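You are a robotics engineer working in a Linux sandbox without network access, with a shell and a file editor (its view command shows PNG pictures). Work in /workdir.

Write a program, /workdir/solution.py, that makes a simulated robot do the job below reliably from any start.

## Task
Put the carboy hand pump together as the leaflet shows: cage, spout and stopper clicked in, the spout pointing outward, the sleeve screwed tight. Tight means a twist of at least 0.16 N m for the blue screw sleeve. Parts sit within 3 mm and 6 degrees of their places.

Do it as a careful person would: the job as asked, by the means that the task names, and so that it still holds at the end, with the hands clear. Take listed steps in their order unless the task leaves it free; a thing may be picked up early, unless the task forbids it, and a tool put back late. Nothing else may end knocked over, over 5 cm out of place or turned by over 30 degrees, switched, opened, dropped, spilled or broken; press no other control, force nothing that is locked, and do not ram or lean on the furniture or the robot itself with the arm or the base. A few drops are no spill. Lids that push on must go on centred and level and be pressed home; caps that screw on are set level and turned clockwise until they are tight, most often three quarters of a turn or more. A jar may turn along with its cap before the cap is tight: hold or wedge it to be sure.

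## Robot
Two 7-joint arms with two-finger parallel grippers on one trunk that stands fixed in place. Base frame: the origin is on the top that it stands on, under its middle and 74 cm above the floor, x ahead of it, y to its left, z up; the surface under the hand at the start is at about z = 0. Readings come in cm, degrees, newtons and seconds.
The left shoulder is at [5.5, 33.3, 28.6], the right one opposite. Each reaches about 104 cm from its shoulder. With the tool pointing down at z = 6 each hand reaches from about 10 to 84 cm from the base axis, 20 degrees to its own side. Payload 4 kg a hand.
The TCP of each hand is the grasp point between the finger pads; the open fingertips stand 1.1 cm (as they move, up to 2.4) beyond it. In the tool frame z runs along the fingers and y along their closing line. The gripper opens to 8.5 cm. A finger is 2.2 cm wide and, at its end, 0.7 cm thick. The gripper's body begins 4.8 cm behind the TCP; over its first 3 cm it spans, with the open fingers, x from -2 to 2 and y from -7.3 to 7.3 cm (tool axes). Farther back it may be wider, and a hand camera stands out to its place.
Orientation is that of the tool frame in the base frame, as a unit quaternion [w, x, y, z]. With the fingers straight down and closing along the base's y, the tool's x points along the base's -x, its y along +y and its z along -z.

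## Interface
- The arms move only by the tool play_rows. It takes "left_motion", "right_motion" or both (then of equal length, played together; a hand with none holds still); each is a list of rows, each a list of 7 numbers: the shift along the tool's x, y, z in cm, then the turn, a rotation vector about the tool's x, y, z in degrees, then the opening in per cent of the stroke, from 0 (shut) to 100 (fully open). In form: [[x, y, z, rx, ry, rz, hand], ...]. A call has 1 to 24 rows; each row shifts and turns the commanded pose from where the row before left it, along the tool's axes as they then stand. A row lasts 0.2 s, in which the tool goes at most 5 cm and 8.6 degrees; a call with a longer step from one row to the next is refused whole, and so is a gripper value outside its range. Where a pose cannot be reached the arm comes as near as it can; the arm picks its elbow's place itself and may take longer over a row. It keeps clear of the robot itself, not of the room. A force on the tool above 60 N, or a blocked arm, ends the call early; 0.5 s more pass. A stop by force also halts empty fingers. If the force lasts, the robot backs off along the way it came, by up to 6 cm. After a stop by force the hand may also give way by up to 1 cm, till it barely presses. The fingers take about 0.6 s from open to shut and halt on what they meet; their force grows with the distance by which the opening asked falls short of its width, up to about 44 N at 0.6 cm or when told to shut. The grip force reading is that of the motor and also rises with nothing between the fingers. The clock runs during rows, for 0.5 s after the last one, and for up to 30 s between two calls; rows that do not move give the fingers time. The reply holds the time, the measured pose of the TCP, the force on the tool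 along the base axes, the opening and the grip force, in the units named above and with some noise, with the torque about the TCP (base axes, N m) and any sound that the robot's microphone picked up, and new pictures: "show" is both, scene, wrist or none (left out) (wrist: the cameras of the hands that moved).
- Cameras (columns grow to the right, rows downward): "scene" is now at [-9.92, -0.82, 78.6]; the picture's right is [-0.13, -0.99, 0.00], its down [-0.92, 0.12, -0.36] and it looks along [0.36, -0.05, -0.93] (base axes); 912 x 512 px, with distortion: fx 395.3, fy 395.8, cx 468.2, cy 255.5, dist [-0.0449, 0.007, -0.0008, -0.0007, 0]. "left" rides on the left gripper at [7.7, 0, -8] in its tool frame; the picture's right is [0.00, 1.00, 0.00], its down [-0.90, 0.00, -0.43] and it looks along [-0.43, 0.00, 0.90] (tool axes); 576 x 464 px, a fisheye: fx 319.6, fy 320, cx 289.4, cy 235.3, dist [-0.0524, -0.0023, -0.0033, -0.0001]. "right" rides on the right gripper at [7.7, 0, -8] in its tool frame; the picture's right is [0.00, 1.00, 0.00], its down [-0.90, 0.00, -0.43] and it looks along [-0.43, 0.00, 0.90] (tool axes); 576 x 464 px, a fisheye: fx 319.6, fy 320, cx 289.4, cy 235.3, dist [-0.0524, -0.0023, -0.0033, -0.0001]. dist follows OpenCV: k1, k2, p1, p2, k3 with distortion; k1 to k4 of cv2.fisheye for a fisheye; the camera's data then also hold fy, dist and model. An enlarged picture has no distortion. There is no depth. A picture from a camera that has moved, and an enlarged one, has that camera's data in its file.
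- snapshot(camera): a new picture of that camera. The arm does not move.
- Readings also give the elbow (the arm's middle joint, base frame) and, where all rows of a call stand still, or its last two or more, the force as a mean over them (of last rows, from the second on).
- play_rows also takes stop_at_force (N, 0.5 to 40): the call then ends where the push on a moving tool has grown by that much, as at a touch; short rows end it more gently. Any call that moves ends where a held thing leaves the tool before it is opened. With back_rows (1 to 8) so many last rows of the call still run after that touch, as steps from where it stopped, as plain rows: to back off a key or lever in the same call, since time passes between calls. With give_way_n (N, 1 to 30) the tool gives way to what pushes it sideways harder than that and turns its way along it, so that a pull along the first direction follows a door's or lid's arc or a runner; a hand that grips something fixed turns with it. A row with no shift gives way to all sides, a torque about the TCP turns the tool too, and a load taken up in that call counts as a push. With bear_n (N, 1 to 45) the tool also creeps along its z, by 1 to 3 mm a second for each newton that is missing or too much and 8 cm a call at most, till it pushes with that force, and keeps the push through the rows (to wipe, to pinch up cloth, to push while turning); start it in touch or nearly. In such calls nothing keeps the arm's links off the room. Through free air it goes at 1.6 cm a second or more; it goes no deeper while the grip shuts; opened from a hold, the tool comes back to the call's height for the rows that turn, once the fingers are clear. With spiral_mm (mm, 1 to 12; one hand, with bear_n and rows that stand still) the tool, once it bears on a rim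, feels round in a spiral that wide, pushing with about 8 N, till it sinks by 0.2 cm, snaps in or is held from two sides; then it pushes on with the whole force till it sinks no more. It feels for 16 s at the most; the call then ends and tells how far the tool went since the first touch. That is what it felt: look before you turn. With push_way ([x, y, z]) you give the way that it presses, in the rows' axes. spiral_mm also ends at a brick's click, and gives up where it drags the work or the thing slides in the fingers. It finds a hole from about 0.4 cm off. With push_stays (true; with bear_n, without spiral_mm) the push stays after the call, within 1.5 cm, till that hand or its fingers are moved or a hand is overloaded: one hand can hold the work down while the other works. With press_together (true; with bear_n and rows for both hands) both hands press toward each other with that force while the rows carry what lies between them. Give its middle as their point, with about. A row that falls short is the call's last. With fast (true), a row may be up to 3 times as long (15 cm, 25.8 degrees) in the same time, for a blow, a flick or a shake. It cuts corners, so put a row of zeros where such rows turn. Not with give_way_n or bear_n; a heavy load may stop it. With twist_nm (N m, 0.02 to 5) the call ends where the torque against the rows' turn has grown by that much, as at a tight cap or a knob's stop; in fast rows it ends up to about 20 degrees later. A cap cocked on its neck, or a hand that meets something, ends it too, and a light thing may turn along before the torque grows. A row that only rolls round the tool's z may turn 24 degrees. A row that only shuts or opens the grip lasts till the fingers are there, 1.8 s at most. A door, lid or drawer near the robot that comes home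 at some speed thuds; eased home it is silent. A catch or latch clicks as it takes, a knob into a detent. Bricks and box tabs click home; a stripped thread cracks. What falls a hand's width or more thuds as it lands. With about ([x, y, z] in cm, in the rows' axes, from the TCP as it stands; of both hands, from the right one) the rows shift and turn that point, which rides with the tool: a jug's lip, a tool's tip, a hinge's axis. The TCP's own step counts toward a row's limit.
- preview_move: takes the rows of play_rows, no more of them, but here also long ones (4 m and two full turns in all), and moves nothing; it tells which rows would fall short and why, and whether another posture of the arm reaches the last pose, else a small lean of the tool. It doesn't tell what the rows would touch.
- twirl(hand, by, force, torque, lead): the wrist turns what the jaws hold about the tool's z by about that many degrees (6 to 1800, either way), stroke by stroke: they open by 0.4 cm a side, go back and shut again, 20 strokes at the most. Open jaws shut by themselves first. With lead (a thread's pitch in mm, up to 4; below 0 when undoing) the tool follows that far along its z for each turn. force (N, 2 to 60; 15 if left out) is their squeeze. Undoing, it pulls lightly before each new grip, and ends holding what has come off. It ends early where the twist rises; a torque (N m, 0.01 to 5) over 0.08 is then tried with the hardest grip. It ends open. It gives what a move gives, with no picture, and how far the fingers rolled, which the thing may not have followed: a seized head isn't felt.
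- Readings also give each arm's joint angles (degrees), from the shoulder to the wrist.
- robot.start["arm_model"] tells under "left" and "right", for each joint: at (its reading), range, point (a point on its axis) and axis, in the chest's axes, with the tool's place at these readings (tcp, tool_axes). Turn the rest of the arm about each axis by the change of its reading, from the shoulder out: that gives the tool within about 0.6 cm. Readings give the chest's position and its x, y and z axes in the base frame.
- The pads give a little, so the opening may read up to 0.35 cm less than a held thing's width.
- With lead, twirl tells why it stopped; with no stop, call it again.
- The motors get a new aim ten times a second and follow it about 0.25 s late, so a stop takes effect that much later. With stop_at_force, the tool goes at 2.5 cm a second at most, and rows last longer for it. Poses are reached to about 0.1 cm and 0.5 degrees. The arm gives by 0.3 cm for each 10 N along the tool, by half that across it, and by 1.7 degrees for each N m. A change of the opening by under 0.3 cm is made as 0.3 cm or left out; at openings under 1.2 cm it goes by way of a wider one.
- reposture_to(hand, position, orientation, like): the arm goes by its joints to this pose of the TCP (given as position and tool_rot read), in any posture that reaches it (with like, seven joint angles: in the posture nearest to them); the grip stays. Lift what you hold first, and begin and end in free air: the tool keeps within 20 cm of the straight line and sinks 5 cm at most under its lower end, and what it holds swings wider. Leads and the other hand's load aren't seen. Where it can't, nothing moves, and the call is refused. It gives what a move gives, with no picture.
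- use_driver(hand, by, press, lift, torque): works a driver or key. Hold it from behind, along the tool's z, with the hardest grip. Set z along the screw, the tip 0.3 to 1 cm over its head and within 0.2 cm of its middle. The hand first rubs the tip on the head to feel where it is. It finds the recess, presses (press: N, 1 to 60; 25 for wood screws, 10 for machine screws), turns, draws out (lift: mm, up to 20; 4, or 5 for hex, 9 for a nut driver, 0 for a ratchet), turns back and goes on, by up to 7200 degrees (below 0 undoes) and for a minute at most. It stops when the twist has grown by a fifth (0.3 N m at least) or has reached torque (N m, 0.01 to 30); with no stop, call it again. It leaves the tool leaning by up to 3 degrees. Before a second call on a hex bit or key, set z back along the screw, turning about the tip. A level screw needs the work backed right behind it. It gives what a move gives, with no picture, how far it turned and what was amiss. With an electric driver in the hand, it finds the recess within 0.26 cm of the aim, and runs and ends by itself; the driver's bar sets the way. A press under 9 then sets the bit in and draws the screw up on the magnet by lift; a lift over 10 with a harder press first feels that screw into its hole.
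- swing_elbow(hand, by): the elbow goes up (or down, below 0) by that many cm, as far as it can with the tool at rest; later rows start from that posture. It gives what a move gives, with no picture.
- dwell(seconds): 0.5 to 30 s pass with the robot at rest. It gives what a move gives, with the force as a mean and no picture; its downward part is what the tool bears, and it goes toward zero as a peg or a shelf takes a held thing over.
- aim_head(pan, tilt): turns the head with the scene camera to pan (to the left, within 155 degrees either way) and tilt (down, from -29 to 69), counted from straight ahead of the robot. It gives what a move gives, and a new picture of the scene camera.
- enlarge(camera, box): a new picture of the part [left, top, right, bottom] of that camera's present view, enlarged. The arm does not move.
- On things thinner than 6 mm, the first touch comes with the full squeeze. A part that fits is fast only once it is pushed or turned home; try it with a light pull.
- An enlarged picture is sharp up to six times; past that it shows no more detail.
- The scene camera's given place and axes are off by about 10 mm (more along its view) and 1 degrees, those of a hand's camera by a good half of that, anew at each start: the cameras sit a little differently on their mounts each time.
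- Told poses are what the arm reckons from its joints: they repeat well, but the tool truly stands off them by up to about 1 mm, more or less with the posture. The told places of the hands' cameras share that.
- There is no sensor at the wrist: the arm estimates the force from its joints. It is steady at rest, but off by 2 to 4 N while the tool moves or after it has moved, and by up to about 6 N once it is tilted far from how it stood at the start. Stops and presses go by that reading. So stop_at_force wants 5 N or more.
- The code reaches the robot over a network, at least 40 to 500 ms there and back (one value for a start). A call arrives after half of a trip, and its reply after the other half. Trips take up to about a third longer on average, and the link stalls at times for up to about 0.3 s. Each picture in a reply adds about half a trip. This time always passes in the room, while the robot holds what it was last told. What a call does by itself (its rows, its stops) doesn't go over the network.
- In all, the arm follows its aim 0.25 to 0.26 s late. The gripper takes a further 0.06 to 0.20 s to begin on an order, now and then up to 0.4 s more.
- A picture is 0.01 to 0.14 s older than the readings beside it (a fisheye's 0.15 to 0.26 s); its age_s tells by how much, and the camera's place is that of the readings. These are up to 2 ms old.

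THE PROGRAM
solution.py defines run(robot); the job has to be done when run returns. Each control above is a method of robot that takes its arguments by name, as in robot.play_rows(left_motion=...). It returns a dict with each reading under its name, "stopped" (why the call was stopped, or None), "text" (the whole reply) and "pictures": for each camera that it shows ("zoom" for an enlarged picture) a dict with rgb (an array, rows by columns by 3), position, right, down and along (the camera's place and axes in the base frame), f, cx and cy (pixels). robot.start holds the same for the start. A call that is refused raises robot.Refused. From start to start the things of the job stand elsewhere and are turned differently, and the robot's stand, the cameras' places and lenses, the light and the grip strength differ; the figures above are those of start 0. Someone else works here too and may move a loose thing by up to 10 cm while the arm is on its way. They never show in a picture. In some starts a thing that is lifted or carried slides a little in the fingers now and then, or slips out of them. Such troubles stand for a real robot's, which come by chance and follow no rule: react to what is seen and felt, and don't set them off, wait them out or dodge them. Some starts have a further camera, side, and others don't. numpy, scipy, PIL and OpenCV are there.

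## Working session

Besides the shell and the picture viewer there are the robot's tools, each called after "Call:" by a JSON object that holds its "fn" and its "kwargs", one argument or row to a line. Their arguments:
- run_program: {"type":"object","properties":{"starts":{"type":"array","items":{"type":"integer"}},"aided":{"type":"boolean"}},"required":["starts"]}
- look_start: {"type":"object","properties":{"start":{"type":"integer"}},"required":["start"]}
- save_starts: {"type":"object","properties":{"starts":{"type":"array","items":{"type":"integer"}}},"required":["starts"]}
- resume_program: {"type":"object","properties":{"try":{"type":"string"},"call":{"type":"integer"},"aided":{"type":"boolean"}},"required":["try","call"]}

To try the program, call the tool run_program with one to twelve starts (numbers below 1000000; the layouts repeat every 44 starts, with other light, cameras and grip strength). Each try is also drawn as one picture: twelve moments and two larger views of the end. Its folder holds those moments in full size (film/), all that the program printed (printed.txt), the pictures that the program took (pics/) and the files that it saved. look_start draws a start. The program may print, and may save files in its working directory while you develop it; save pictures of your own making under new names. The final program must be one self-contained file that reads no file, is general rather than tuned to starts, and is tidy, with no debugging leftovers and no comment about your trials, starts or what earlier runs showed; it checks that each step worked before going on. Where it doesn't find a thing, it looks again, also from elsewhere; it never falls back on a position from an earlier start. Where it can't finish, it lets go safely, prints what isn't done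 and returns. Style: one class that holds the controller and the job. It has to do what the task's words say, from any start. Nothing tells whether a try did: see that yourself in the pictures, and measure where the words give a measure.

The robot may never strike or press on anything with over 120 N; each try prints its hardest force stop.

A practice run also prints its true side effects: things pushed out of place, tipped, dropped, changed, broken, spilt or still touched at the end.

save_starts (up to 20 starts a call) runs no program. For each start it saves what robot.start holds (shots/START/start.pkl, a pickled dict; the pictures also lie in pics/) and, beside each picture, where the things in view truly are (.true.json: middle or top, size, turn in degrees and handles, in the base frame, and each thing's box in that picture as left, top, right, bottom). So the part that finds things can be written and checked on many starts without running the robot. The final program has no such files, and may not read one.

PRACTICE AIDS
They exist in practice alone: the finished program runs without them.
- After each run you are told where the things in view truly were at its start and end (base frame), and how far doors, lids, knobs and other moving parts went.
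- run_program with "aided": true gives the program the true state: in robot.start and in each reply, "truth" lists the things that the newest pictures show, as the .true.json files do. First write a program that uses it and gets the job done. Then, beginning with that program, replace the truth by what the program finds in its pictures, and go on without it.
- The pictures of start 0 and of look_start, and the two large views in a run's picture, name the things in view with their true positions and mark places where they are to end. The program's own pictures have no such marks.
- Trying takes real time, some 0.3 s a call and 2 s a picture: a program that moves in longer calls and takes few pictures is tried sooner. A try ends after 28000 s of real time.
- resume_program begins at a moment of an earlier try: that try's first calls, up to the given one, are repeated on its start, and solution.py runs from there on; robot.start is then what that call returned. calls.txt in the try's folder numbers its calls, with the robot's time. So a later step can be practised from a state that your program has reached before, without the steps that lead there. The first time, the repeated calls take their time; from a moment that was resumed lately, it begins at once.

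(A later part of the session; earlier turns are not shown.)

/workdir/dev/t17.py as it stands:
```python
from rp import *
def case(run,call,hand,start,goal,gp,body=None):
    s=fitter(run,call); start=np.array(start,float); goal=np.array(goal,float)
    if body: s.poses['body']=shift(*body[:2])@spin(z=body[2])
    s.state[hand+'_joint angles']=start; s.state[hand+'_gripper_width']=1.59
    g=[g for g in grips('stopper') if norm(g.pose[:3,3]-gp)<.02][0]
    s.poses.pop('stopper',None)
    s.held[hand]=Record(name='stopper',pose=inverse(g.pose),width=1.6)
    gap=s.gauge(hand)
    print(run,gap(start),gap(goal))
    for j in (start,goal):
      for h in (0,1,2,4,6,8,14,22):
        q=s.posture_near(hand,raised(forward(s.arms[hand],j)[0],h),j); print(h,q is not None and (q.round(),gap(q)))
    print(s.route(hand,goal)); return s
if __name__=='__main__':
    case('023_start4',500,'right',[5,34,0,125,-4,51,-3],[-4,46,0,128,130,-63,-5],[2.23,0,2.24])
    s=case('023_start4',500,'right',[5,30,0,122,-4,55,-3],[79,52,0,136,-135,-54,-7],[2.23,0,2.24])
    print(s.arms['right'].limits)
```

```bash
cd /workdir && sed -n 291,570p src/f_job.py; cat dev/dbg.py
```

```text
    def peek(self, hand):
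        """Looks at the pump from a little to the side, so that no part of it hides behind another."""
        here, gap = self.tcp(hand), self.gauge(hand)
        sides = [(gap(joints).min(), side) for side in (3.5, -3.5)
                 for joints in [self.posture_near(hand, here @ shift(y=side), self.joints(hand))] if joints is not None]
        room, side = max(sides, default=(0, 0))
        if room > .8:
            self.ease(hand, here @ shift(y=side))
        change = self.look_at(hand, 'body')
        if norm(change[:3]) > 1.2 or abs(change[5]) > 12:
            raise Setback('the body has moved')

    def insert(self, hand, stance):
        """Lines the held part up with its seat by sight and lowers it in, feeling for the hole if it catches."""
        load = self.held[hand]
        spec = PARTS[load.name]
        for attempt in range(3):
            self.peek(hand)
            seat = twins(load.name, self.poses['body'] @ spec.seat)[stance.index]
            self.ease(hand, raised(seat @ inverse(load.pose), spec.entry + 2.5))
            self.check_hold(hand)
            target = seat @ inverse(load.pose)
            self.ease(hand, raised(target, spec.entry + .9))
            touched = self.feel_down(hand, target, .6)
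            if (attempt or self.holder) and self.tcp(hand)[2, 3] - target[2, 3] > spec.slack:
                self.bear_down(hand, 9, np.zeros((2, 6)), spiral_mm=2 + attempt)
            if touched and self.tcp(hand)[2, 3] - target[2, 3] < spec.slack and self.width(hand) > load.width - .45:
                return
            self.glide(hand, raised(target, spec.entry + 3), .5)
        raise Setback(f'the {load.name} does not go in')

    def inspect(self, hand, name):
        """The fit of a part on the pump; its error tells how far it is from where it should be, in the body's axes."""
        self.peek(hand)
        body = self.poses['body']
        seat = body @ self.fitted[name]
        view = self.zoom(hand, carry(seat, SKINS[name]), 1.2)
        others = [solid for each, pose in {'body': np.eye(4), **self.fitted}.items() if each != name
                  for solid in placed(body @ pose, SHAPES[each])]
        slack = [.05, .05, .5, 2, 2, 10 if name == 'spout' else .1]
        fit = max((fit_edges(view, SHAPES[name], raised(seat, height), slack, others=others)
                   for height in (0, .35, .7)), key=lambda each: each.quality)
        fit.share = colour_share(view, name, fit.pose, others)
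        fit.error = difference(self.fitted[name], inverse(body) @ fit.pose)
        return fit

    def confirm(self, hand, name):
        """Makes sure that a part is seen in its seat. One that sits askew or lies elsewhere counts as loose again."""
        fit = self.inspect(hand, name)
        askew = fit.error[2] > PARTS[name].slack + .15 or norm(fit.error[3:5]) > 6
        if self.clicked[name] or fit.share > .4 and not (askew and fit.quality > .7):
            return
        if fit.share > .4:
            self.poses[name] = fit.pose
        else:
            self.survey([name])
        if name in self.poses:
            del self.fitted[name]
            raise Setback(f'the {name} is not in its seat')

    # Turning the sleeve and the pump

    def close_on_sleeve(self, hand):
        self.set_jaws(hand, 0)
        if abs(self.width(hand) - PARTS['sleeve'].width) > .35:
            raise Setback('the fingers missed the sleeve')

    def take_sleeve(self, angle):
        """Grips the sleeve so as to roll it clockwise by this angle or a part of it; gives the hand and that roll."""
        pump = spheres(self.surface('body'), .03)
        poses = [twin @ SLEEVE_GRIP.pose for twin in twins('sleeve', self.poses['body'] @ self.fitted['sleeve'])]
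        poses = [pose for pose in poses if gripper_gap(pose, 7.6, pump, 0) > .5]
        for roll in angle * np.array([1, .6, .3]):
            choice = self.handiest(poses, 7.6, ['body'], 6, roll=roll, least=.5)
            if choice:
                hand, stance = choice
                self.park(OTHER[hand])
                self.set_jaws(hand, 7.6)
                target = self.approach_pump(hand, stance)
                self.ease(hand, raised(target, 5))
                self.ease(hand, target)
                self.close_on_sleeve(hand)
                return hand, roll
        raise Setback('no hand can turn the sleeve')

    @staticmethod
    def rolls(angle, step=20):
        """Rows that roll the tool by this angle: clockwise from above, when it points down."""
        count = int(abs(angle) / step) + 1
        return np.tile([0, 0, 0, 0, 0, angle / count], (count, 1))

    def run_down(self, angle):
        """Notes that the sleeve went on by this angle."""
        self.fitted['sleeve'] = shift(z=max(SLEEVE_HOME, self.fitted['sleeve'][2, 3] - angle / 360 * THREAD_PITCH))

    def run_sleeve(self):
        """One long stroke of the sleeve with one hand; tells whether the body has begun to turn along."""
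        hand, roll = self.take_sleeve(270)
        self.bear_down(hand, 7, self.rolls(roll))
        self.let_go(hand, 6)
        followed = wrap(-self.look_at(hand, 'body', unsure=True)[5] - roll / 2) + roll / 2
        self.run_down(roll - followed)
        return followed > 20 and self.fitted['sleeve'][2, 3] < SLEEVE_HOME + .5

    def move_pump(self, goal):
        """Lifts the pump a little by its sleeve and sets it down in this pose."""
        for _ in range(6):
            step = difference(self.poses['body'], goal)
            if norm(step[:3]) < .8 and abs(step[5]) < 5:
                return
            hand, roll = self.take_sleeve(-np.clip(step[5], -170, 170))
            grip = inverse(self.tcp(hand)) @ self.poses['body']
            target = nudge(self.tcp(hand), np.r_[step[:2], 0, 0, 0, -roll])
            self.rise(hand, .6)
            self.glide(hand, raised(target, .6), 1, stop_at_force=15)
            self.feel_down(hand, raised(self.tcp(hand), -.6), 0)
            self.poses['body'] = standing(self.tcp(hand) @ grip)
            self.let_go(hand, 6)
            self.look_at(hand, 'body', unsure=True)
        raise Setback('the pump does not come along')

    def wind_up(self, hand):
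        """One stroke against the steadying hand, which gauges the twist; tells whether the sleeve came tight."""
        other, loads, turned = OTHER[hand], [], 0
        across = self.poses['body'][:3, 1]
        self.close_on_sleeve(hand)
        self.rise(hand, -.12)
        idle = self.force(other) @ across
        while turned < TIGHTENING_STROKE:
            step = 8 if loads and loads[-1] < 1.5 else 3
            self.play(hand, self.rolls(step))
            turned += step
            loads.append(self.force(other) @ across - idle)
            if loads[-1] > TIGHT_PUSH:
                break
        self.set_jaws(hand, 7.6)
        self.run_down(turned)
        if loads[-1] <= TIGHT_PUSH:
            self.play(hand, self.rolls(-turned))
            self.rise(hand, .12)
        return loads[-1] > TIGHT_PUSH

    def screw_sleeve(self):
        """Runs the sleeve down till the body turns along, then tightens it against the other hand."""
        any(self.run_sleeve() for _ in range(8))
        plan = self.arrange_empty('sleeve', [SLEEVE_GRIP])
        hand, target = plan.hand, self.take_stand('sleeve', plan, 7.6)
        self.ease(hand, raised(target, 5))
        self.ease(hand, target)
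        tight = any(self.wind_up(hand) for _ in range(40))
        self.rise(hand, 6)
        self.release_pump()
        self.fitted['sleeve'] = shift(z=SLEEVE_HOME)
        if not tight or self.inspect(hand, 'sleeve').error[2] > .3:
            raise Setback('the sleeve does not screw home')

    # The job

    def fetch(self, name):
        """Takes the part up in a grip that it can be seated with; gives the hand."""
        if self.setbacks or name == 'stopper' or lean_of(self.poses[name]) > 10:
            self.study(name)
        for _ in range(4):
            plan = self.arrange(name, lambda: self.picks(name))
            if plan:
                self.pick(name, plan.option)
                return plan.hand
            self.relay(name)
        raise Setback(f'the {name} cannot be taken up')

    def fit(self, name):
        """Takes a part to its seat and leaves it there."""
        spec, hand = PARTS[name], self.fetch(name)
        stance, hold = self.carry_to_pump(hand)
        if hold:
            self.steady(OTHER[hand], name, hold)
        snaps = self.snaps
        self.insert(hand, stance)
        if hold and self.snaps == snaps and lean_of(self.tcp(hand)) > 145:
            self.press(hand, 36)
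        self.let_go(hand, max(4, np.ptp(SKINS[name][:, 2]) - spec.heights[0] + 2))
        self.fitted[name] = spec.seat
        self.clicked[name] = self.snaps > snaps
        self.release_pump()
        self.confirm(hand, name)

    def find_missing(self, needed):
        """If the place of a needed part is not known, looks for all parts whose places are not known."""
        known = {*self.poses, *self.fitted, *(load.name for load in self.held.values() if load)}
        if not known.issuperset(needed):
            self.survey([name for name in PARTS if name not in known])

    def step(self, name):
        """Does what is still to do for one part."""
        if self.setbacks in (2, 5):
            self.survey([each for each in PARTS if each not in self.fitted])
        self.find_missing(['body', name])
        if 'body' not in self.poses or name not in self.poses and name not in self.fitted:
            raise Setback('it or the body is not to be seen')
        if name not in self.fitted:
            self.fit(name)
        if name == 'sleeve':
            self.screw_sleeve()
        if PARTS[name].clicks and not self.clicked[name]:
            self.clicked[name] = self.press_with_tips(name)
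            if not self.clicked[name]:
                raise Setback('it does not click in')

    def free_hands(self):
        """Lifts the hands clear of everything, sets down whatever they hold and opens them."""
        for hand in OTHER:
            if self.width(hand) < .5:
                self.held[hand] = None
            if self.held[hand]:
                lowest = carry(self.tcp(hand) @ self.held[hand].pose, SKINS[self.held[hand].name])[:, 2].min()
                self.rise(hand, max(0, 15 - lowest))
            elif self.tcp(hand)[2, 3] < 17 and hand != self.holder:
                self.rise(hand, .03 * max(0, self.force(hand)[2] - 5))
                self.set_jaws(hand, max(self.opening[hand], self.width(hand) + 1))
                self.glide(hand, self.tcp(hand) @ shift(z=-3), 1, stop_at_force=15)
                self.rise(hand, max(0, 17 - self.tcp(hand)[2, 3]))
        self.release_pump()
        for hand in OTHER:
            if self.held[hand]:
                self.set_aside(hand)
            self.set_jaws(hand, max(self.opening[hand], 4))

    def set_aside(self, hand):
        """Sets the held part down at a free place, or failing that straight below."""
        place = self.tcp(hand)[:3, 3] * [1, 1, 0]
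        self.find_missing(['body'])
        self.park(OTHER[hand])
        if not any(self.put_down(hand, goal) for goal in self.free_spots(self.held[hand].name, place)):
            self.glide(hand, raised(self.tcp(hand), 3 - self.tcp(hand)[2, 3]), .4, stop_at_force=6)
            self.let_go(hand, 14)

    def persist(self, what, action, tries):
        """Does the action, starting afresh with free hands after each setback; tells whether it got done."""
        for self.setbacks in range(tries):
            try:
                if self.setbacks:
                    self.free_hands()
                action()
                return True
            except TROUBLES as trouble:
                print(f'{what}: {trouble}')
        return False

    def draw_back(self):
        self.free_hands()
        for hand in sorted(OTHER, key=lambda each: -self.tcp(each)[2, 3]):
            self.park(hand)

    def get_ready(self):
        """Lifts the hands over the leaflet, finds the body and calibrates both cameras on it."""
        for hand in OTHER:
            if self.top is None:
                self.rise(hand, max(0, 35 - self.tcp(hand)[2, 3]))
        self.survey(['body'])
        if 'body' not in self.poses or self.leaflet is None:
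            raise Setback('the body or the leaflet is not to be seen')
        for hand in OTHER:
            if hand not in self.calibrated:
                self.calibrate(hand)
        self.find_missing(PARTS)

    def work(self):
        todo = list(ORDER)
        if self.persist('looking round', self.get_ready, 4):
            while todo and self.persist(todo[0], lambda: self.step(todo[0]), 8):
                todo.pop(0)
        self.persist('drawing back', self.draw_back, 3)
        print(f'Not done: {", ".join(todo)}.' if todo else 'The pump is put together.')


def run(robot):
    PumpFitter(robot).work()

# ---- development wrapper ----
import sys,pickle,traceback,zlib,base64,time as _time
np.set_printoptions(precision=2,suppress=True,linewidth=220)
_H={'valve':2,'cage':2.6,'bellows':4.6,'top':3.7,'sleeve':5.3,'stopper':2}
LIMIT=5500; TRIES=5
class Debug(PumpFitter):
    def persist(s,what,action,tries): return super().persist(what,action,min(tries,TRIES))
    def __init__(s,robot):
        s.t0=_time.time(); s.truth={}; s.wall={}; s.n=0; s.log=[]; s.lines=open('log.txt','w'); s.note(robot.start); super().__init__(robot)
    def say(s,*a):
        print(f'[{s.n}]',*a,file=s.lines,flush=True)
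    def note(s,r):
        for t in r.get('truth',[]): s.truth[t['name'].split()[-1] if 'tray' not in t['name'] else t['name']]=t
    def true(s,k):
        t=s.truth.get(k)
        if t is None: return None
        c=np.array(t['centre'],float)
        if k=='body': return shift(c[0],c[1],0)@spin(z=t['yaw'])@shift(-.415)
        if k=='spout': return shift(c[0],c[1],t['foot_top_z'][0])@spin(z=t['yaw'])@shift(-3.15)
        return shift(*c)@spin(z=t['yaw'])@spin(x=-t['tilt'])@shift(z=-_H[k]/2)
    def err(s,k,pose):
        T=s.true(k)
        if T is None: return ''
        if k in _H: return f"err {carry(pose,[0,0,_H[k]/2])-s.truth[k]['centre']} tilt {lean_of(pose):.0f}/{s.truth[k]['tilt']}"
        return f'err {difference(T,pose)[[0,1,2,5]]}'
    def call(s,control,**a):
        s.n+=1; t=_time.time()
        if t-s.t0>LIMIT: raise RuntimeError('dev time limit')
        try: r=super().call(control,**a)
        except Setback as e: s.say('REFUSED',e,a.get('like'),a.get('hand') and s.joints(a['hand'])); raise
        w=s.wall.setdefault(control,[0,0]); w[0]+=1; w[1]+=_time.time()-t
        s.note(r)
        extra=[l[:110] for l in r['text'].split('\n') if l.startswith(('heard','stopped')) and 'changed by as much' not in l]
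        if extra: s.say(control,{k:v for k,v in a.items() if 'motion' not in k and k!='push_way'},extra)
        return r
    def view(s,hand,picture):
        v=super().view(hand,picture); v.n=s.n; v.k=s.k=getattr(s,'k',-1)+1; return v
    def keep(s,kind,name,view,pose,fit):
        s.log.append(dict(kind=kind,name=name,n=view.n,pose=pose,view={k:v for k,v in vars(view).items() if k not in('rgb','valid','maps')},gain=s.gains[view.hand],truth=s.true(name),fitted=dict(s.fitted),stand=s.stand,held={h:l and (l.name,s.tcp(h)@l.pose) for h,l in s.held.items()},q=fit and fit.quality))
    def snapshot(s,hand):
        v=super().snapshot(hand); s.keep('snap','body',v,None,None); s.log[-1]['all']=dict(s.truth); return v
    def recognise(s,view,name,guesses,reach):
        f=super().recognise(view,name,guesses,reach)
        if f: s.say(f'see#{view.k}',view.hand[0],name,len(guesses),f.pose[:3,3],f'yaw {yaw_of(f.pose):.0f} lean {lean_of(f.pose):.0f} q {f.quality:.2f} share {f.share:.2f} sc {f.score:.1f}',s.err(name,f.pose))
        elif len(guesses)==1: s.say(f'unseen#{view.k}',name)
        s.keep('see',name,view,f.pose if f else guesses[0],f)
        return f
    def find_furniture(s,views):
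        super().find_furniture(views)
        s.say('leaflet',None if s.leaflet is None else (s.leaflet[:2,3],round(yaw_of(s.leaflet))),'trays',[(t[:2,3],round(yaw_of(t))) for t in s.trays],[(t['centre'][:2],t['yaw']) for k,t in s.truth.items() if 'tray' in k or k=='leaflet'])
    def calibrate(s,hand):
        super().calibrate(hand); s.say('mount',hand,s.mount[hand],s.err('body',s.poses['body']))
    def route(s,hand,goal):
        t=_time.process_time(); p=super().route(hand,goal)
        s.say('route',hand,forward(s.arms[hand],goal)[0][:3,3],np.round(goal).astype(int),p and len(p),f'{_time.process_time()-t:.1f}s')
        return p
    def plan(s,name,options,reluctance=1):
        t=_time.process_time(); p=super().plan(name,options,reluctance)
        s.say('PLAN',name,len(options),p and (p.hand,f'cost {p.cost:.1f} pitch {180-lean_of(p.option.grip.pose):.0f}',p.option.grip.pose[:3,3],None if p.body is None else difference(s.poses['body'],p.body)[[0,1,5]],p.hold and p.hold.index),f'{_time.process_time()-t:.1f}s')
        return p
    def pick(s,name,way):
        s.say('PICK',name,way.hand,f'open {way.opening:.1f} pitch {180-lean_of(way.grip.pose):.0f} lean {180-lean_of(way.stance.pose):.0f}'); super().pick(name,way)
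    def put_down(s,hand,goal):
        r=super().put_down(hand,goal)
        if r: s.say('PUT',goal[:3,3],round(lean_of(goal)))
        return r
    def move_pump(s,goal):
        super().move_pump(goal); s.say('MOVED',difference(goal,s.poses['body']))
    def fit_held(s,view,name,pose):
        f=super().fit_held(view,name,pose); I=inverse(view.tcp)
        s.say(f'held#{view.k}',name,f'w {view.width}',f and (difference(I@pose,I@f.pose),f'q {f.quality:.2f}',s.err(name,f.pose)))
        s.keep('held',name,view,f.pose if f else pose,f); s.log[-1]['prior']=pose
        return f
    def glide(s,hand,target,step=2.,**o):
        r=super().glide(hand,target,step,**o); d=difference(target,s.tcp(hand))
        if r or norm(d[:3])>.25 or step<.3: s.say('glide',hand,'STOP' if r else '','off',d[:3],'F',s.force(hand),'w',s.width(hand))
        return r
    def bear_down(s,hand,force,*a,**o):
        z=s.tcp(hand)[:3,3]; r=super().bear_down(hand,force,*a,**o); s.say('bear',hand,force,o,'moved',s.tcp(hand)[:3,3]-z,'F',s.force(hand),'other',s.force(OTHER[hand])); return r
    def inspect(s,hand,name):
        r=super().inspect(hand,name); t=s.truth.get(name); b=s.true('body')
        if hasattr(r,'view'): s.keep('seat',name,r.view,r.pose,r)
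        s.say(f'SEAT#{s.k}',name,r.error,f'q {r.quality:.2f} share {r.share:.2f}',t and ('true',carry(inverse(b),t['centre']),t['tilt'],'yaw',wrap(t['yaw']-s.truth['body']['yaw']),'bodytilt',s.truth['body']['tilt'])); return r
    def run_sleeve(s):
        r=super().run_sleeve(); s.say('RUN',r,s.fitted['sleeve'][2,3],s.truth.get('sleeve',{}).get('centre')); return r
    def play(s,hand,steps,**o):
        r=super().play(hand,steps,**o)
        if getattr(s,'winding',0) and len(steps)==1 and steps[0][5]>1: s.winding.append((round(float(steps[0][5])),round(float(s.force(OTHER[hand])@s.poses['body'][:3,1]),1),s.state[hand+'_wrist_torque'][2],s.state[OTHER[hand]+'_wrist_torque'][2]))
        return r
    def wind_up(s,hand):
        s.winding=[0]; r=super().wind_up(hand); s.say('WIND',r,s.winding[1:]); s.winding=0; return r
    def checkpoint(s):
        d={k:v for k,v in vars(s).items() if k not in('robot','t0','state','log','lines','wall','arms')}
        d['lens']={h:Record(**{k:(v.shape if k=='rgb' else v) for k,v in vars(l).items() if k not in('valid','maps')}) for h,l in s.lens.items()}
        pickle.dump(d,open(f'state_{s.n}.pkl','wb'))
    def step(s,name):
        s.say('STEP',name); s.checkpoint(); super().step(name)
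    def get_ready(s):
        if not RESUME: super().get_ready()
    def free_hands(s):
        s.say('SETBACK'); super().free_hands()
import builtins
def run(robot):
    t0=_time.time(); c0=_time.process_time()
    if RESUME:
        st=pickle.loads(zlib.decompress(base64.b64decode(RESUME))); robot.start.setdefault('arm_model',st.pop('arm_model'))
    d=globals().get('Trial',Debug)(robot)
    if RESUME:
        vars(d).update(st); d.k=-1; d.note(robot.start)
        for l in d.lens.values(): l.rgb=np.zeros(l.rgb,np.float32)
    def pr(*a):
        builtins.print(f'[{d.n}]',*a); d.say('PRINT',*a)
        if sys.exc_info()[0] not in(None,Setback): d.say(traceback.format_exc()[-900:])
    globals()['print']=lambda *a,**k: builtins.print(*a,**k) if k else pr(*a)
    try: d.work()
    except Exception: print(traceback.format_exc()[-900:])
    d.say('WALL',{k:(n,round(t)) for k,(n,t) in d.wall.items()},'total',round(_time.time()-t0),'cpu',round(_time.process_time()-c0))
    pickle.dump(d.log,open('log.pkl','wb'))
```

```bash
cd /workdir && cat src/c_geom.py; sed -n 290,299p src/e_class.py
```

```text
def fingertip(width):
    """How far the fingertips stand beyond the TCP at this opening."""
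    return np.sqrt(5.715 ** 2 - (width / 2 - .6) ** 2) - 3.315


def gripper_boxes(width):
    """The gripper as boxes in the tool frame: low corners and high corners."""
    half, tip = width / 2, fingertip(width)
    finger = [(-1.1, half, tip - .6, 1.1, half + .75, tip), (-1.1, half, tip - 3.75, 1.1, half + 1.4, tip - .6),
              (-1.9, half + .3, tip - 6, 1.9, half + 3.2, tip - 3.5), (-1.9, 0, -9, 1.9, 6.6 + width / 10, -4.8)]
    boxes = finger + [(x0, -y1, z0, x1, -y0, z1) for x0, y0, z0, x1, y1, z1 in finger]
    boxes += [(-5.9, -4.4, -13, 4, 4.4, -8), (2, -2, -14, 10.6, 2, -7.5), (-4, -5, -18, 8.3, 5, -13)]
    boxes = np.array(boxes)
    return boxes[:, :3], boxes[:, 3:]


def circle(radius, z, count):
    """Points round the z axis, and the tangent at each."""
    angle = np.arange(count) * 2 * np.pi / count
    cos, sin = np.cos(angle), np.sin(angle)
    return np.c_[radius * cos, radius * sin, np.full(count, z)], np.c_[-sin, cos, np.zeros(count)]


def skin(solids, spacing=.5):
    """Points all over the outside of the solids."""
    points = []
    for solid in solids:
        for low, high in zip(solid.outline, solid.outline[1:]):
            for radius, z in np.linspace(low, high, int(norm(high - low) / spacing) + 2):
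                points.append(carry(solid.pose, circle(radius, z, 4 * int(radius * 1.6 / spacing + 1))[0]))
    return np.vstack(points)


def contours(solids, eye, spacing):
    """Points and tangents of the solids' rims and of their flanks' outlines as seen from eye."""
    found = []
    for solid in solids:
        x, y, z = carry(inverse(solid.pose), eye)
        lines = [circle(radius, height, int(2 * np.pi * radius / spacing) + 4) for radius, height in solid.rims]
        if solid.bend:
            radius, top = solid.outline[-1]
            bearing, dip = np.degrees(np.arctan2([y, np.hypot(x, y)], [x, z - top]))
            facing = shift(z=top) @ spin(z=bearing) @ spin(y=dip)
            points, tangents = circle(radius, 0, int(2 * np.pi * radius / spacing) + 4)
            lines.append((carry(facing, points), tangents @ facing[:3, :3].T))
        for (r0, z0), (r1, z1) in zip(solid.outline, solid.outline[1:]):
            cosine = (r0 + (z - z0) * (r1 - r0) / max(z1 - z0, 1e-6)) / max(np.hypot(x, y), 1e-6)
            if z1 - z0 < spacing or abs(cosine) >= 1:
                continue
            count = int((z1 - z0) / spacing)
            for angle in np.arctan2(y, x) + np.arccos(cosine) * np.array([-1, 1]):
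                low = np.array([r0 * np.cos(angle), r0 * np.sin(angle), z0])
                span = np.array([r1 * np.cos(angle), r1 * np.sin(angle), z1]) - low
                lines.append((low + (np.arange(count)[:, None] + .5) / count * span,
                              np.tile(span / norm(span), (count, 1))))
        found += [(carry(solid.pose, points), tangents @ solid.pose[:3, :3].T) for points, tangents in lines]
    return [np.vstack(column) for column in zip(*found)]


def behind_solids(points, eye, solids):
    """Which points the solids hide from eye."""
    hidden = np.zeros(len(points), bool)
    steps = np.r_[np.arange(.08, 1, .08), np.arange(1, 14, .2)][:, None, None]
    for solid in solids:
        local = inverse(solid.pose)
        start = carry(local, points)
        way = carry(local, eye) - start
        probe = start + steps * way / norm(way, axis=1, keepdims=True)
        radius, z = np.hypot(probe[..., 0], probe[..., 1]), probe[..., 2]
        radii, heights = solid.outline.T
        inside = (z > heights[0] + .01) & (z < heights[-1] - .01) & (radius < np.interp(z, heights, radii) - .02)
        for size, low, high in solid.bores:
            inside &= (radius > size + .02) | (z < low - .01) | (z > high + .01)
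        hidden |= inside.any(0)
    return hidden


def behind_boxes(points, eye, low, high):
    """Which points the boxes hide from eye."""
    way = (eye - points)[:, None] + 1e-9
    first, second = (low - points[:, None]) / way, (high - points[:, None]) / way
    enter, leave = np.minimum(first, second).max(2), np.maximum(first, second).min(2)
    return ((enter < leave) & (leave > 0) & (enter < 1)).any(1)


def project(view, points, eye=None):
    """Pixels at which the view shows the points."""
    x, y, z = np.moveaxis(carry(inverse(view.eye if eye is None else eye), points), -1, 0)
    if view.dist is None:
        scale = 1 / np.maximum(z, .1)
    else:
        off = np.hypot(x, y) + 1e-9
        angle = np.minimum(np.arctan2(off, z), 1.3)
        scale = angle * np.polyval([*view.dist[::-1], 1], angle ** 2) / off
    return np.stack([x * scale, y * scale], -1) * view.focal + view.centre


def on_level(view, pixel, height):
    """The point at this height that the view shows at the pixel."""
    x, y = (np.asarray(pixel) - view.centre) / view.focal
    z = 1.
    if view.dist is not None:
        bent = angle = np.hypot(x, y) + 1e-9
        for _ in range(6):
            angle = bent / np.polyval([*view.dist[::-1], 1], min(angle, 1.3) ** 2)
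        z = bent / np.tan(angle)
    way = view.eye[:3, :3] @ [x, y, z]
    return view.eye[:3, 3] + way * (height - view.eye[2, 3]) / min(way[2], -1e-3)


def silhouette(view, solids, shrink):
    """Mask of the solids in the view, shrunk by that factor: 1 on them, 0.5 in their bores' mouths."""
    mask = np.zeros((view.rgb.shape[0] // shrink, view.rgb.shape[1] // shrink), np.uint8)

    def fill(points, value):
        pixels = np.clip((project(view, points) + .5) / shrink - .5, -1e3, 1e3)
        cv2.fillConvexPoly(mask, cv2.convexHull(np.int32(pixels * 8)), value, shift=3)

    for solid in solids:
        rims = [circle(radius, z, 20)[0] for radius, z in solid.outline]
        for pair in zip(rims, rims[1:]):
            fill(carry(solid.pose, np.vstack(pair)), 2)
    for solid in solids:
        above = carry(inverse(solid.pose), view.eye[:3, 3])[2]
        for radius, low, high in solid.bores:
            if above > high == solid.outline[-1, 1] or above < low == solid.outline[0, 1]:
                fill(carry(solid.pose, circle(radius, high if above > high else low, 20)[0]), 1)
    return mask.astype(np.float32) / 2


def sample(image, pixels):
    """The image's values at these pixels; zero outside it."""
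    flat = pixels.reshape(-1, 2).astype(np.float32)
    grid = np.pad(flat, ((0, -len(flat) % 1024), (0, 0))).reshape(-1, 1024, 2)
    values = cv2.remap(image, grid, None, cv2.INTER_LINEAR)
    return values.reshape(-1, *image.shape[2:])[:len(flat)].reshape(*pixels.shape[:-1], *image.shape[2:])


def white_balance(rgb):
    """Gains that make the picture's greys neutral."""
    colours = cv2.GaussianBlur(rgb, (0, 0), 1.5)[::3, ::3].reshape(-1, 3).astype(float)
    colours = colours[(colours.min(1) > 45) & (colours.max(1) < 235)]
    tints, grey = np.log(colours / colours[:, 1:2]), np.zeros(3)
    for width in (.15, .12, .1, .08, .06, .05, .04, .04):
        weights = np.exp(-((tints - grey) ** 2).sum(1) / (2 * width ** 2)) + 1e-12
        grey = weights @ tints / weights.sum()
    return np.exp(-grey)


def colour_maps(view, shrink=1):
    """For each colour of the job, how surely each pixel has it. White comes in several degrees of brightness."""
    rgb = cv2.resize(view.rgb, None, fx=1 / shrink, fy=1 / shrink, interpolation=cv2.INTER_AREA)
    level = np.log(rgb + 8)
    red, blue, light = level[..., 0] - level[..., 1], level[..., 2] - level[..., 1], rgb.mean(2)
    neutral = ramp(abs(blue - red), .33, .2) * ramp(abs(red), .2, .13)
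    return {'red': [ramp(red, .4, .6) * ramp(blue, -.4, -.25)],
            'blue': [ramp(blue, .2, .33) * ramp(red, .1, 0)],
            'pale': [ramp(red, -.1, -.17) * ramp(blue, .02, .07) * ramp(blue, .33, .24)],
            'white': [neutral * ramp(light / limit, .95, 1.05) for limit in (85, 105, 124, 145, 168, 194, 222)],
            'neutral': neutral, 'light': light,
            'wood': ramp(blue, -.12, -.22) * ramp(red, .05, .12) * ramp(red, .55, .4)}


def in_sight(view, points):
    """Which points lie inside the picture and are not behind any fingers."""
    pixels = project(view, points)
    inside = ((pixels > 4) & (pixels < np.array(view.rgb.shape[1::-1]) - 5)).all(1)
    for tcp, width in view.grippers:
        (low, high), local = gripper_boxes(width), inverse(tcp)
        inside &= ~behind_boxes(carry(local, points), carry(local, view.eye[:3, 3]), low[:8] - .12, high[:8] + .12)
    return inside


def fit_edges(view, solids, pose, slack, axes=np.eye(4), others=(), reach=.25):
    """Moves the solids from pose till their edges lie on the picture's.

    slack tells how far they may go along and about the given axes; others are solids that may hide them.
    """
    image = cv2.GaussianBlur(np.sqrt(view.rgb + 8), (0, 0), 1.1)
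    eye, start, turn = view.eye[:3, 3], pose, np.kron(np.eye(2), axes[:3, :3])
    stiffness = turn @ np.diag(1 / np.square(slack)) @ turn.T
    pixel = norm(pose[:3, 3] - eye) / view.focal[0]
    spacing = .06 * np.sqrt(sum(np.ptp(solid.outline[:, 1]) + solid.outline[:, 0].max() for solid in solids))
    for window in np.geomspace(reach, max(.035, 1.5 * pixel), 4):
        points, tangents = contours(solids, carry(inverse(pose), eye), spacing)
        seen = in_sight(view, carry(pose, points))
        seen[seen] = ~behind_solids(carry(pose, points[seen]), eye, placed(pose, solids) + list(others))
        points, tangents = points[seen], tangents[seen]
        if len(points) < 15:
            return Record(pose=pose, quality=0., score=0.)
        offsets = np.linspace(-2.5, 2.5, 2 * int(2.5 * window / pixel) + 3) * window / pixel
        middles = (offsets[1:] + offsets[:-1]) / 2
        for _ in range(5):
            world = carry(pose, points)
            pixels = project(view, world)
            along = project(view, carry(pose, points + .01 * tangents)) - pixels
            along /= norm(along, axis=1, keepdims=True) + 1e-9
            across = along[:, ::-1] * [1, -1]
            line = np.clip(pixels[:, None] + offsets[:, None] * across[:, None], 0, np.array(image.shape[1::-1]) - 1)
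            slope = norm(np.diff(sample(image, line), axis=1), axis=2) / (offsets[1] - offsets[0])
            power = np.maximum(slope - np.median(slope, axis=1, keepdims=True), 0) ** 2
            power *= np.exp(-.5 * (middles * pixel / window) ** 2)
            miss = power @ middles / (power.sum(1) + 1e-9)
            strength = power.max(1) / (power.max(1) + .06 ** 2)
            weight = strength / (1 + (miss * pixel / window) ** 2) * (40 / len(points)) / (window / pixel) ** 2
            rates = np.stack([((project(view, carry(nudge(pose, .01 * unit), points)) - pixels) * across).sum(1) / .01
                              for unit in np.eye(6)], 1)
            pose = nudge(pose, np.linalg.solve(rates.T * weight @ rates + stiffness,
                                               rates.T * weight @ miss + stiffness @ difference(pose, start)))
    hit = strength * ramp(abs(miss) * pixel / window, 1.2, .6)
    shape = silhouette(view, placed(pose, solids), 1)
    trust = np.where(sample(shape, pixels[:, None] + across[:, None] * [[-3], [3]]).min(1) < .25, 1, .2)
    return Record(pose=pose, quality=np.average(hit, weights=trust), score=(hit - .5 * trust).sum() * spacing,
                  view=view, points=points, pixels=pixels + miss[:, None] * across, across=across, hit=hit)


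def best_fit(fits):
    return max(filter(None, fits), key=lambda fit: fit.merit, default=None)


def adjust_mount(fits, pose):
    """The camera's offset and the pose on the table that explain these fits of one thing, and whether they do."""
    start = standing(pose)

    def misses(unknown):
        mount, (x, y, yaw), wobble = unknown[:6], unknown[6:9], unknown[9:].reshape(-1, 3)
        found = [mount / .8, wobble.ravel() / .05]
        for fit, offset in zip(fits, wobble[1:] + wobble[0]):
            points = carry(nudge(start, np.r_[offset + [x, y, 0], 0, 0, yaw]), fit.points)
            pixels = project(fit.view, points, fit.view.told @ nudge(np.eye(4), mount))
            found.append(((pixels - fit.pixels) * fit.across).sum(1) * fit.hit / 3)
        return np.concatenate(found)

    result = least_squares(misses, np.zeros(12 + 3 * len(fits)), loss='soft_l1')
    agreed = np.sqrt(np.mean(result.fun ** 2)) < .3 and abs(result.x[9:]).max() < .3
    return result.x[:6], nudge(start, np.r_[result.x[6:8], 0, 0, 0, result.x[8]]), agreed


def box_corners(low, high):
    return np.where(np.array(list(product((0, 1), repeat=3)))[:, None], high, low).transpose(1, 0, 2)


def finger_mask(view, shrink=1):
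    """Where the view shows fingers."""
    mask = np.zeros((view.rgb.shape[0] // shrink, view.rgb.shape[1] // shrink), np.uint8)
    for tcp, width in view.grippers:
        low, high = gripper_boxes(width)
        for corners in box_corners(low[:8] - .15, high[:8] + .15):
            pixels = np.clip(project(view, carry(tcp, corners)) / shrink, -3e3, 3e3)
            cv2.fillConvexPoly(mask, cv2.convexHull(np.int32(pixels)), 1)
    return mask > 0


def match_colour(view, maps, solids, pose, reach):
    """Slides the solids over their level, by reach at most, till they cover a patch of one of the maps best.

    Gives the pose, the area covered in square cm less the misfit, and that as a share of the silhouette.
    """
    shrink = view.rgb.shape[0] // maps[0].shape[0]
    mask = silhouette(view, placed(pose, solids), shrink)
    middle = carry(pose, [0, 0, solids[0].outline[:, 1].mean()])
    cell = shrink * norm(middle - view.eye[:3, 3]) / view.focal[0]
    area = np.sum(mask == 1)
    if area < 10:
        return pose, -np.inf, 0.
    size = 2 * int(.4 / cell + 1) + 1
    near = cv2.dilate(np.uint8(mask > 0), cv2.getStructuringElement(cv2.MORPH_ELLIPSE, (size, size)))
    left, top, wide, high = cv2.boundingRect(near)
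    template = np.float32(2 * (mask == 1) - 1.5 * (near > mask * 2))[top:top + high, left:left + wide]
    pad = int(min(reach / cell + 1, mask.shape[0] * .7))
    scores = np.max([cv2.matchTemplate(np.pad(image, pad)[top:top + high + 2 * pad, left:left + wide + 2 * pad],
                                       template, cv2.TM_CCORR) for image in maps], 0) - area
    best = np.array(np.unravel_index(scores.argmax(), scores.shape))
    moved = on_level(view, project(view, middle) + (best[::-1] - pad) * shrink, middle[2]) - middle
    return shift(*moved) @ pose, scores.max() * cell ** 2, scores.max() / area


def colour_share(view, name, pose, others):
    """How much of what the view should show of a part in this pose has the part's colour."""
    points = carry(pose, SKINS[name])
    points = points[in_sight(view, points)]
    points = points[~behind_solids(points, view.eye[:3, 3], placed(pose, SHAPES[name]) + others)]
    image = colour_maps(view)[PARTS[name].colour][0]
    return sample(np.float32(image), project(view, points)).mean() if len(points) else 0.


def resting_poses(name):
    """The ways in which a part may stand or lie on a level at z = 0, its middle over the origin."""
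    points = skin(SHAPES[name], .3)
    poses = []
    for rest in PARTS[name].rests:
        turned = carry(rest, points)
        in_stand = .1 if name == 'spout' and rest[2, 2] > .99 else 0
        base = shift(*-(turned.min(0) + turned.max(0))[:2] / 2, in_stand - turned[:, 2].min()) @ rest
        same_all_round = name not in ('body', 'spout') and abs(rest[2, 2]) > .99
        poses += [spin(z=yaw) @ base for yaw in range(0, 1 if same_all_round else 360, 15)]
    return poses


TABLE = np.stack([*np.meshgrid(np.arange(0, 100, .5), np.arange(-70, 70, .5), indexing='ij'), np.zeros((200, 280))], -1)


def from_above(views, images, height):
    """The images, one for each view, laid onto the level at this height; the nearest views count most."""
    total, weight = 0, 1e-6
    for view, image in zip(views, images):
        pixels, nearness = project(view, TABLE + [0, 0, height]), (45 / norm(TABLE - view.eye[:3, 3], axis=2)) ** 8
        total += sample(image * view.valid, pixels) * nearness
        weight += sample(view.valid, pixels) * nearness
    return np.float32(total / weight)


def match_outline(layers, yaws):
    """The pose on the table at which all layers' points cover their maps best, and the evidence there."""
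    best = -np.inf, None
    for yaw in yaws:
        covers = []
        for evidence, points in layers:
            kernel = np.zeros((121, 121), np.float32)
            np.add.at(kernel, tuple(np.int32(np.round(2 * carry(spin(z=yaw), points)[:, :2]) + 60).T), 1)
            covers.append(cv2.filter2D(evidence, -1, kernel / len(points), borderType=0))
        scores = (np.mean(covers, 0) + np.min(covers, 0)) / 2
        if scores.max() > best[0]:
            best = scores.max(), shift(*TABLE.reshape(-1, 3)[scores.argmax()]) @ spin(z=yaw)
    return best[::-1]


def grid(xs, ys, zs=0):
    return np.stack(np.meshgrid(xs, ys, zs), -1).reshape(-1, 3)


def frame_points(half_x, half_y, z=0, spacing=.5):
    """Points round a rectangle with cut corners."""
    return np.r_[grid([-half_x, half_x], np.arange(-half_y + .8, half_y - .7, spacing), z),
                 grid(np.arange(-half_x + .8, half_x - .7, spacing), [-half_y, half_y], z)]


def spheres(points, radius):
    return np.c_[points, np.full(len(points), radius)]


SKINS = {name: skin(solids) for name, solids in SHAPES.items()}
MIDDLES = {name: (points.min(0) + points.max(0)) / 2 for name, points in SKINS.items()}


            self.gains[hand] = white_balance(picture['rgb'])
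        grippers = [(self.tcp(each), self.width(each)) for each in OTHER
                    if norm(self.tcp(each)[:3, 3] - self.tcp(hand)[:3, 3]) < 22]
        return Record(rgb=np.float32(picture['rgb'] * self.gains[hand]), hand=hand, tcp=self.tcp(hand),
                      width=self.width(hand), told=told, eye=told @ nudge(np.eye(4), self.mount[hand]),
                      focal=np.array([picture['f'], picture.get('fy', picture['f'])]),
                      centre=np.array([picture['cx'], picture['cy']]), dist=picture.get('dist'), grippers=grippers)

    def snapshot(self, hand):
        view = self.lens[hand] = self.view(hand, self.call('snapshot', camera=hand)['pictures'][hand])
```

```bash
cd /workdir && cat dev/rp.py dev/t19.py dev/t20.py lg mk.py; ls runs | tail -14; df -h . | tail -1
```

```text
import pickle,sys,numpy as np,cv2,glob,json,os
sys.path.insert(0,'/workdir')
from mont import mont
np.set_printoptions(precision=2,suppress=True,linewidth=200)
open('/tmp/all_src.py','w').write(_src:=''.join(open(f).read() for f in sorted(glob.glob('/workdir/src/*.py'))))
exec(compile(_src,'/tmp/all_src.py','exec'))
def files(run):
    F=sorted(glob.glob(f'/workdir/runs/{run}/pics/*.png'),key=lambda f:int(os.path.basename(f).split('_')[0]))
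    first=os.path.basename(F[0]).split('_')[0]
    resumed='RESUME=None' not in open(f'/workdir/runs/{run}/solution.py').read() and first!='000' and not os.path.exists(f'/workdir/runs/{run}/nofirst')
    return [f for f in F if not os.path.basename(f).startswith(first if resumed or run=='019_start2' else '000')]
def entries(run):
    F=files(run)
    for e in pickle.load(open(f'/workdir/runs/{run}/log.pkl','rb')):
        e['file']=F[e['view']['k']] if 'k' in e['view'] else None; e['run']=run
        yield e
def view_of(e):
    e['view'].setdefault('grippers',[(e['view']['tcp'],e['view']['width'])])
    return Record(**e['view'],rgb=np.float32(cv2.imread(e['file'])[...,::-1]*e['gain']))
def overlay(view,fit,scale=1,text=''):
    im=np.uint8(np.clip(view.rgb[...,::-1],0,255)).copy(); im=cv2.resize(im,None,fx=scale,fy=scale,interpolation=cv2.INTER_CUBIC)
    if hasattr(fit,'points'):
        for p,h in zip(project(view,carry(fit.pose,fit.points)),fit.hit):
            cv2.circle(im,tuple(np.int32(((p+.5)*scale-.5)*16)),20,(0,255,0) if h>.5 else (0,200,255),-1,cv2.LINE_AA,4)
    cv2.putText(im,text,(4,22),0,.7,(0,255,255),2)
    return im
def solids_of(e):
    return SHAPES[e['name']]+([s for n,T in e['fitted'].items() for s in placed(T,SHAPES[n])] if e['name']=='body' else [])
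def others_of(e):
    return [s for l in e['held'].values() if l and l[0]!=e['name'] for s in placed(l[1],SHAPES[l[0]])]
def stub(e):
    s=PumpFitter.__new__(PumpFitter); s.fitted=e['fitted']; s.stand=e.get('stand'); s.trays=[]; s.calibrated={'left','right'}
    s.poses={}; s.screens=lambda name,eye,place:others_of(e)+(s.fixtures() if name in('spout','stopper') else []); return s
_H={'valve':2,'cage':2.6,'bellows':4.6,'top':3.7,'sleeve':5.3,'stopper':2}
def error(name,pose,T):
    if name in _H:
        c=[0,0,_H[name]/2]; return np.r_[carry(pose,c)-carry(T,c),abs(lean_of(pose)-lean_of(T))]
    return difference(T,pose)[[0,1,2,5]]
def snap_from(png,gain=None):
    j=json.load(open(png[:-3]+'json')); rgb=cv2.imread(png)[...,::-1]
    told=shift(*j['position']); told[:3,:3]=Rotation.from_matrix(np.transpose([j[k] for k in('right','down','along')])).as_matrix()
    M=shift(7.7,0,-8); M[:3,:3]=Rotation.from_matrix(np.transpose([[0,1,0],[-.9,0,-.43],[-.43,0,.9]])).as_matrix()
    v=Record(rgb=np.float32(rgb*white_balance(rgb)),tcp=told@inverse(M),width=8.5,told=told,eye=told,focal=np.array([j['f'],j.get('fy',j['f'])]),centre=np.array([j['cx'],j['cy']]),dist=j.get('dist'))
    v.grippers=[(v.tcp,8.5)]
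    lit = cv2.erode(np.uint8(cv2.blur(v.rgb.max(2), (5, 5)) > 14), np.ones((7, 7), np.uint8))
    v.valid=np.float32(lit*~finger_mask(v)); v.maps=colour_maps(v); return v
def fitter(run,call=None):
    F=sorted(glob.glob(f'/workdir/runs/{run}/state_*.pkl'),key=lambda f:int(f.split('_')[-1][:-4]))
    st=pickle.load(open(f'/workdir/runs/{run}/state_{call}.pkl' if call else F[-1],'rb'))
    R=Record(start=pickle.load(open('/workdir/shots/0/start.pkl','rb')))
    s=PumpFitter(R); vars(s).update(st); s.setbacks=0
    for h in OTHER: s.state[h+'_joint angles']=s.rest[h]
    return s
from t17 import *
case('027_start0',482,'right',[1,38,0,114,-1,58,-1],[127,55,18,97,43,65,-144],[2.23,0,2.24])
case('027_start2',475,'left',[64,58,0,62,-35,55,-89],[55,24,-36,136,87,36,52],[.14,0,3.74])
from rp import *
s=fitter('027_start26',463)
L=np.array([80,61,0,63,26,94,32.]);R=np.array([52,23,0,105,0,52,39.])
for d in (0,1.1,6):
  T=forward(s.arms['left'],L)[0]@shift(z=d); l=s.posture_near('left',T,L)
  for h in (0,-6):
    r=s.posture_near('right',raised(forward(s.arms['right'],R)[0],h),R)
    A=s.arm_at('left',l,2.6);B=s.arm_at('right',r,7.6)
    D=cdist(A[:,:3],B[:,:3])-A[:,3:]-B[:,3]; i,j=np.unravel_index(D.argmin(),D.shape)
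    s.state['left_joint angles']=l; s.state['right_joint angles']=r
    print(d,h,D.min().round(2),A[i],B[j],s.gauge('left')(l),s.gauge('right')(r),forward(s.arms['left'],l)[1],forward(s.arms['right'],r)[1])
#!/bin/bash
# lg RUN from to [grep-v pattern]
awk -F'[][]' -v a=$2 -v b=$3 '$2>=a && $2<=b' /workdir/runs/$1/log.txt | sed 's/array//g; s/np.float64//g; s/  */ /g; s/\[ /[/g; s/ \]/]/g' | grep -v -E "${4:-route|held#}" | cut -c1-${W:-150}
# mk.py [-x experiment.py] [RUN CALL]: builds solution.py with the debug wrapper
import sys,glob,pickle,zlib,base64,subprocess
a=sys.argv[1:]; extra=''
if a[:1]==['-x']: extra=open(a[1]).read(); a=a[2:]
res=None
if a:
    st=pickle.load(open(f'/workdir/runs/{a[0]}/state_{a[1]}.pkl','rb')); n=int(a[0].split('start')[1])
    st['arm_model']=pickle.load(open('/workdir/shots/0/start.pkl','rb'))['arm_model']
    res=base64.b64encode(zlib.compress(pickle.dumps(st))).decode()
open('/workdir/solution.py','w').write(''.join(open(f).read() for f in sorted(glob.glob('/workdir/src/*.py')))+f'\nRESUME={res!r}\n'+open('/workdir/dev/dbg.py').read()+extra)
subprocess.run(['python3','-c','import solution'],cwd='/workdir')
025_start4
026_start4
027_start0
027_start10
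027_start11
027_start13
027_start14
027_start18
027_start2
027_start26
027_start3
027_start4
027_start5
027_start8
/dev/vda        252G  2.7G   79G   4% /
```

```bash
cd /workdir && cat dev/t17.py; W=170 ./lg 027_start2 0 60 'route' | head -50; echo; W=170 ./lg 027_start4 440 470 | head -30
```

```text
from rp import *
def case(run,call,hand,start,goal,gp,body=None):
    s=fitter(run,call); start=np.array(start,float); goal=np.array(goal,float)
    if body: s.poses['body']=shift(*body[:2])@spin(z=body[2])
    s.state[hand+'_joint angles']=start; s.state[hand+'_gripper_width']=1.59
    g=[g for g in grips('stopper') if norm(g.pose[:3,3]-gp)<.02][0]
    s.poses.pop('stopper',None)
    s.held[hand]=Record(name='stopper',pose=inverse(g.pose),width=1.6)
    gap=s.gauge(hand)
    print(run,gap(start),gap(goal))
    for j in (start,goal):
      for h in (0,1,2,4,6,8,14,22):
        q=s.posture_near(hand,raised(forward(s.arms[hand],j)[0],h),j); print(h,q is not None and (q.round(),gap(q)))
    print(s.route(hand,goal)); return s
if __name__=='__main__':
    case('023_start4',500,'right',[5,34,0,125,-4,51,-3],[-4,46,0,128,130,-63,-5],[2.23,0,2.24])
    s=case('023_start4',500,'right',[5,30,0,122,-4,55,-3],[79,52,0,136,-135,-54,-7],[2.23,0,2.24])
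    print(s.arms['right'].limits)
[7] leaflet (([44., -8.]), 0) trays [(([28. , 17.5]), 2), (([28.5, -28.5]), 12)] [([54.3, -8.1], -88.0), ([27.8, 17.7], -88.0), ([29.0, -28.6], -78.0)]
[8] see#2 r body 24 [29.16 -3.64 -0.68] yaw 151 lean 0 q 0.85 share 0.71 sc 73.1 err [-0.7 0.06 -0.68 0.4]
[15] see#5 l body 1 [29.93 -3.34 -0.39] yaw 152 lean 1 q 0.85 share 0.78 sc 72.8 err [0.06 0.36 -0.39 0.52]
[17] see#6 l body 1 [29.34 -3.76 0.02] yaw 152 lean 0 q 0.88 share 0.81 sc 70.3 err [-0.52 -0.06 0.02 0.78]
[21] see#7 l body 1 [29.86 -3.58 0.03] yaw 152 lean 1 q 0.85 share 0.71 sc 70.1 err [-0.01 0.12 0.03 0.64]
[26] see#8 l body 1 [29.83 -3.62 0.03] yaw 151 lean 0 q 0.86 share 0.73 sc 70.4 err [-0.03 0.08 0.03 0.41]
[30] see#9 l body 1 [29.75 -3.68 -0.06] yaw 151 lean 0 q 0.82 share 0.82 sc 62.2 err [-0.11 0.03 -0.06 0.22]
[30] mount left [-0.25 -0.02 -0.57 -0.05 0.61 0.46] err [-0.08 0.04 0. 0.48]
[37] see#10 r body 1 [29.42 -3.3 -0.4] yaw 152 lean 1 q 0.83 share 0.67 sc 71.4 err [-0.44 0.41 -0.4 0.66]
[41] see#11 r body 1 [29.66 -4.19 -0.] yaw 151 lean 0 q 0.84 share 0.77 sc 68.9 err [-0.2 -0.49 -0. 0.48]
[45] see#12 r body 1 [29.8 -3.7 0.06] yaw 151 lean 0 q 0.87 share 0.77 sc 68.8 err [-0.06 0. 0.06 0.47]
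[47] see#13 r body 1 [29.81 -3.69 0.03] yaw 151 lean 1 q 0.84 share 0.74 sc 69.2 err [-0.05 0.01 0.03 0.48]
[50] see#14 r body 1 [25.06 -6.87 -0.05] yaw 153 lean 0 q 0.81 share 0.80 sc 64.7 err [-0.01 -0.08 -0.05 0.46]
[50] PRINT looking round: the views of the body do not agree
[50] SETBACK

[442] see#110 r body 1 [25.05 -6.32 0.01] yaw 81 lean 0 q 0.69 share 0.81 sc 61.4 err [0.02 -0.01 0.01 -0.18]
[442] see#110 r body 24 [25.06 -6.32 0.02] yaw 76 lean 0 q 0.56 share 0.52 sc 44.4 err [0.03 -0.01 0.02 -5.3]
[442] MOVED [0.23 0.16 -0.14 0.24 0.23 0.35]
[442] PLAN stopper 22 ('right', 'cost 5.9 pitch 60', ([-2.23, 0. , 2.24]), None, 5) 1.3s
[442] PICK stopper right open 2.9 pitch 60 lean 30
[451] unseen#111 stopper
[451] unseen#111 stopper
[452] PRINT stopper: the stopper is not where it was
[452] SETBACK
[458] STEP stopper
[465] leaflet (([44.5, -6.5]), -3) trays [(([30. , -30.5]), 0), (([28. , 14.5]), 12)] [([54.8, -6.2], -94.0), ([28.2, 14.8], -78.0), ([30.0, -30.4], -90.0)]
[466] see#115 r stopper 26 [28.7 -31.92 1.19] yaw -101 lean 90 q 0.83 share 0.44 sc 5.2 err [-0.03 -0.11 -0.01] tilt 90/90
[467] see#116 l stopper 26 [76.09 -68.88 0.79] yaw -24 lean 90 q 0.52 share 0.19 sc 1.0 err [46.53 -35.8 -0.41] tilt 90/90
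```

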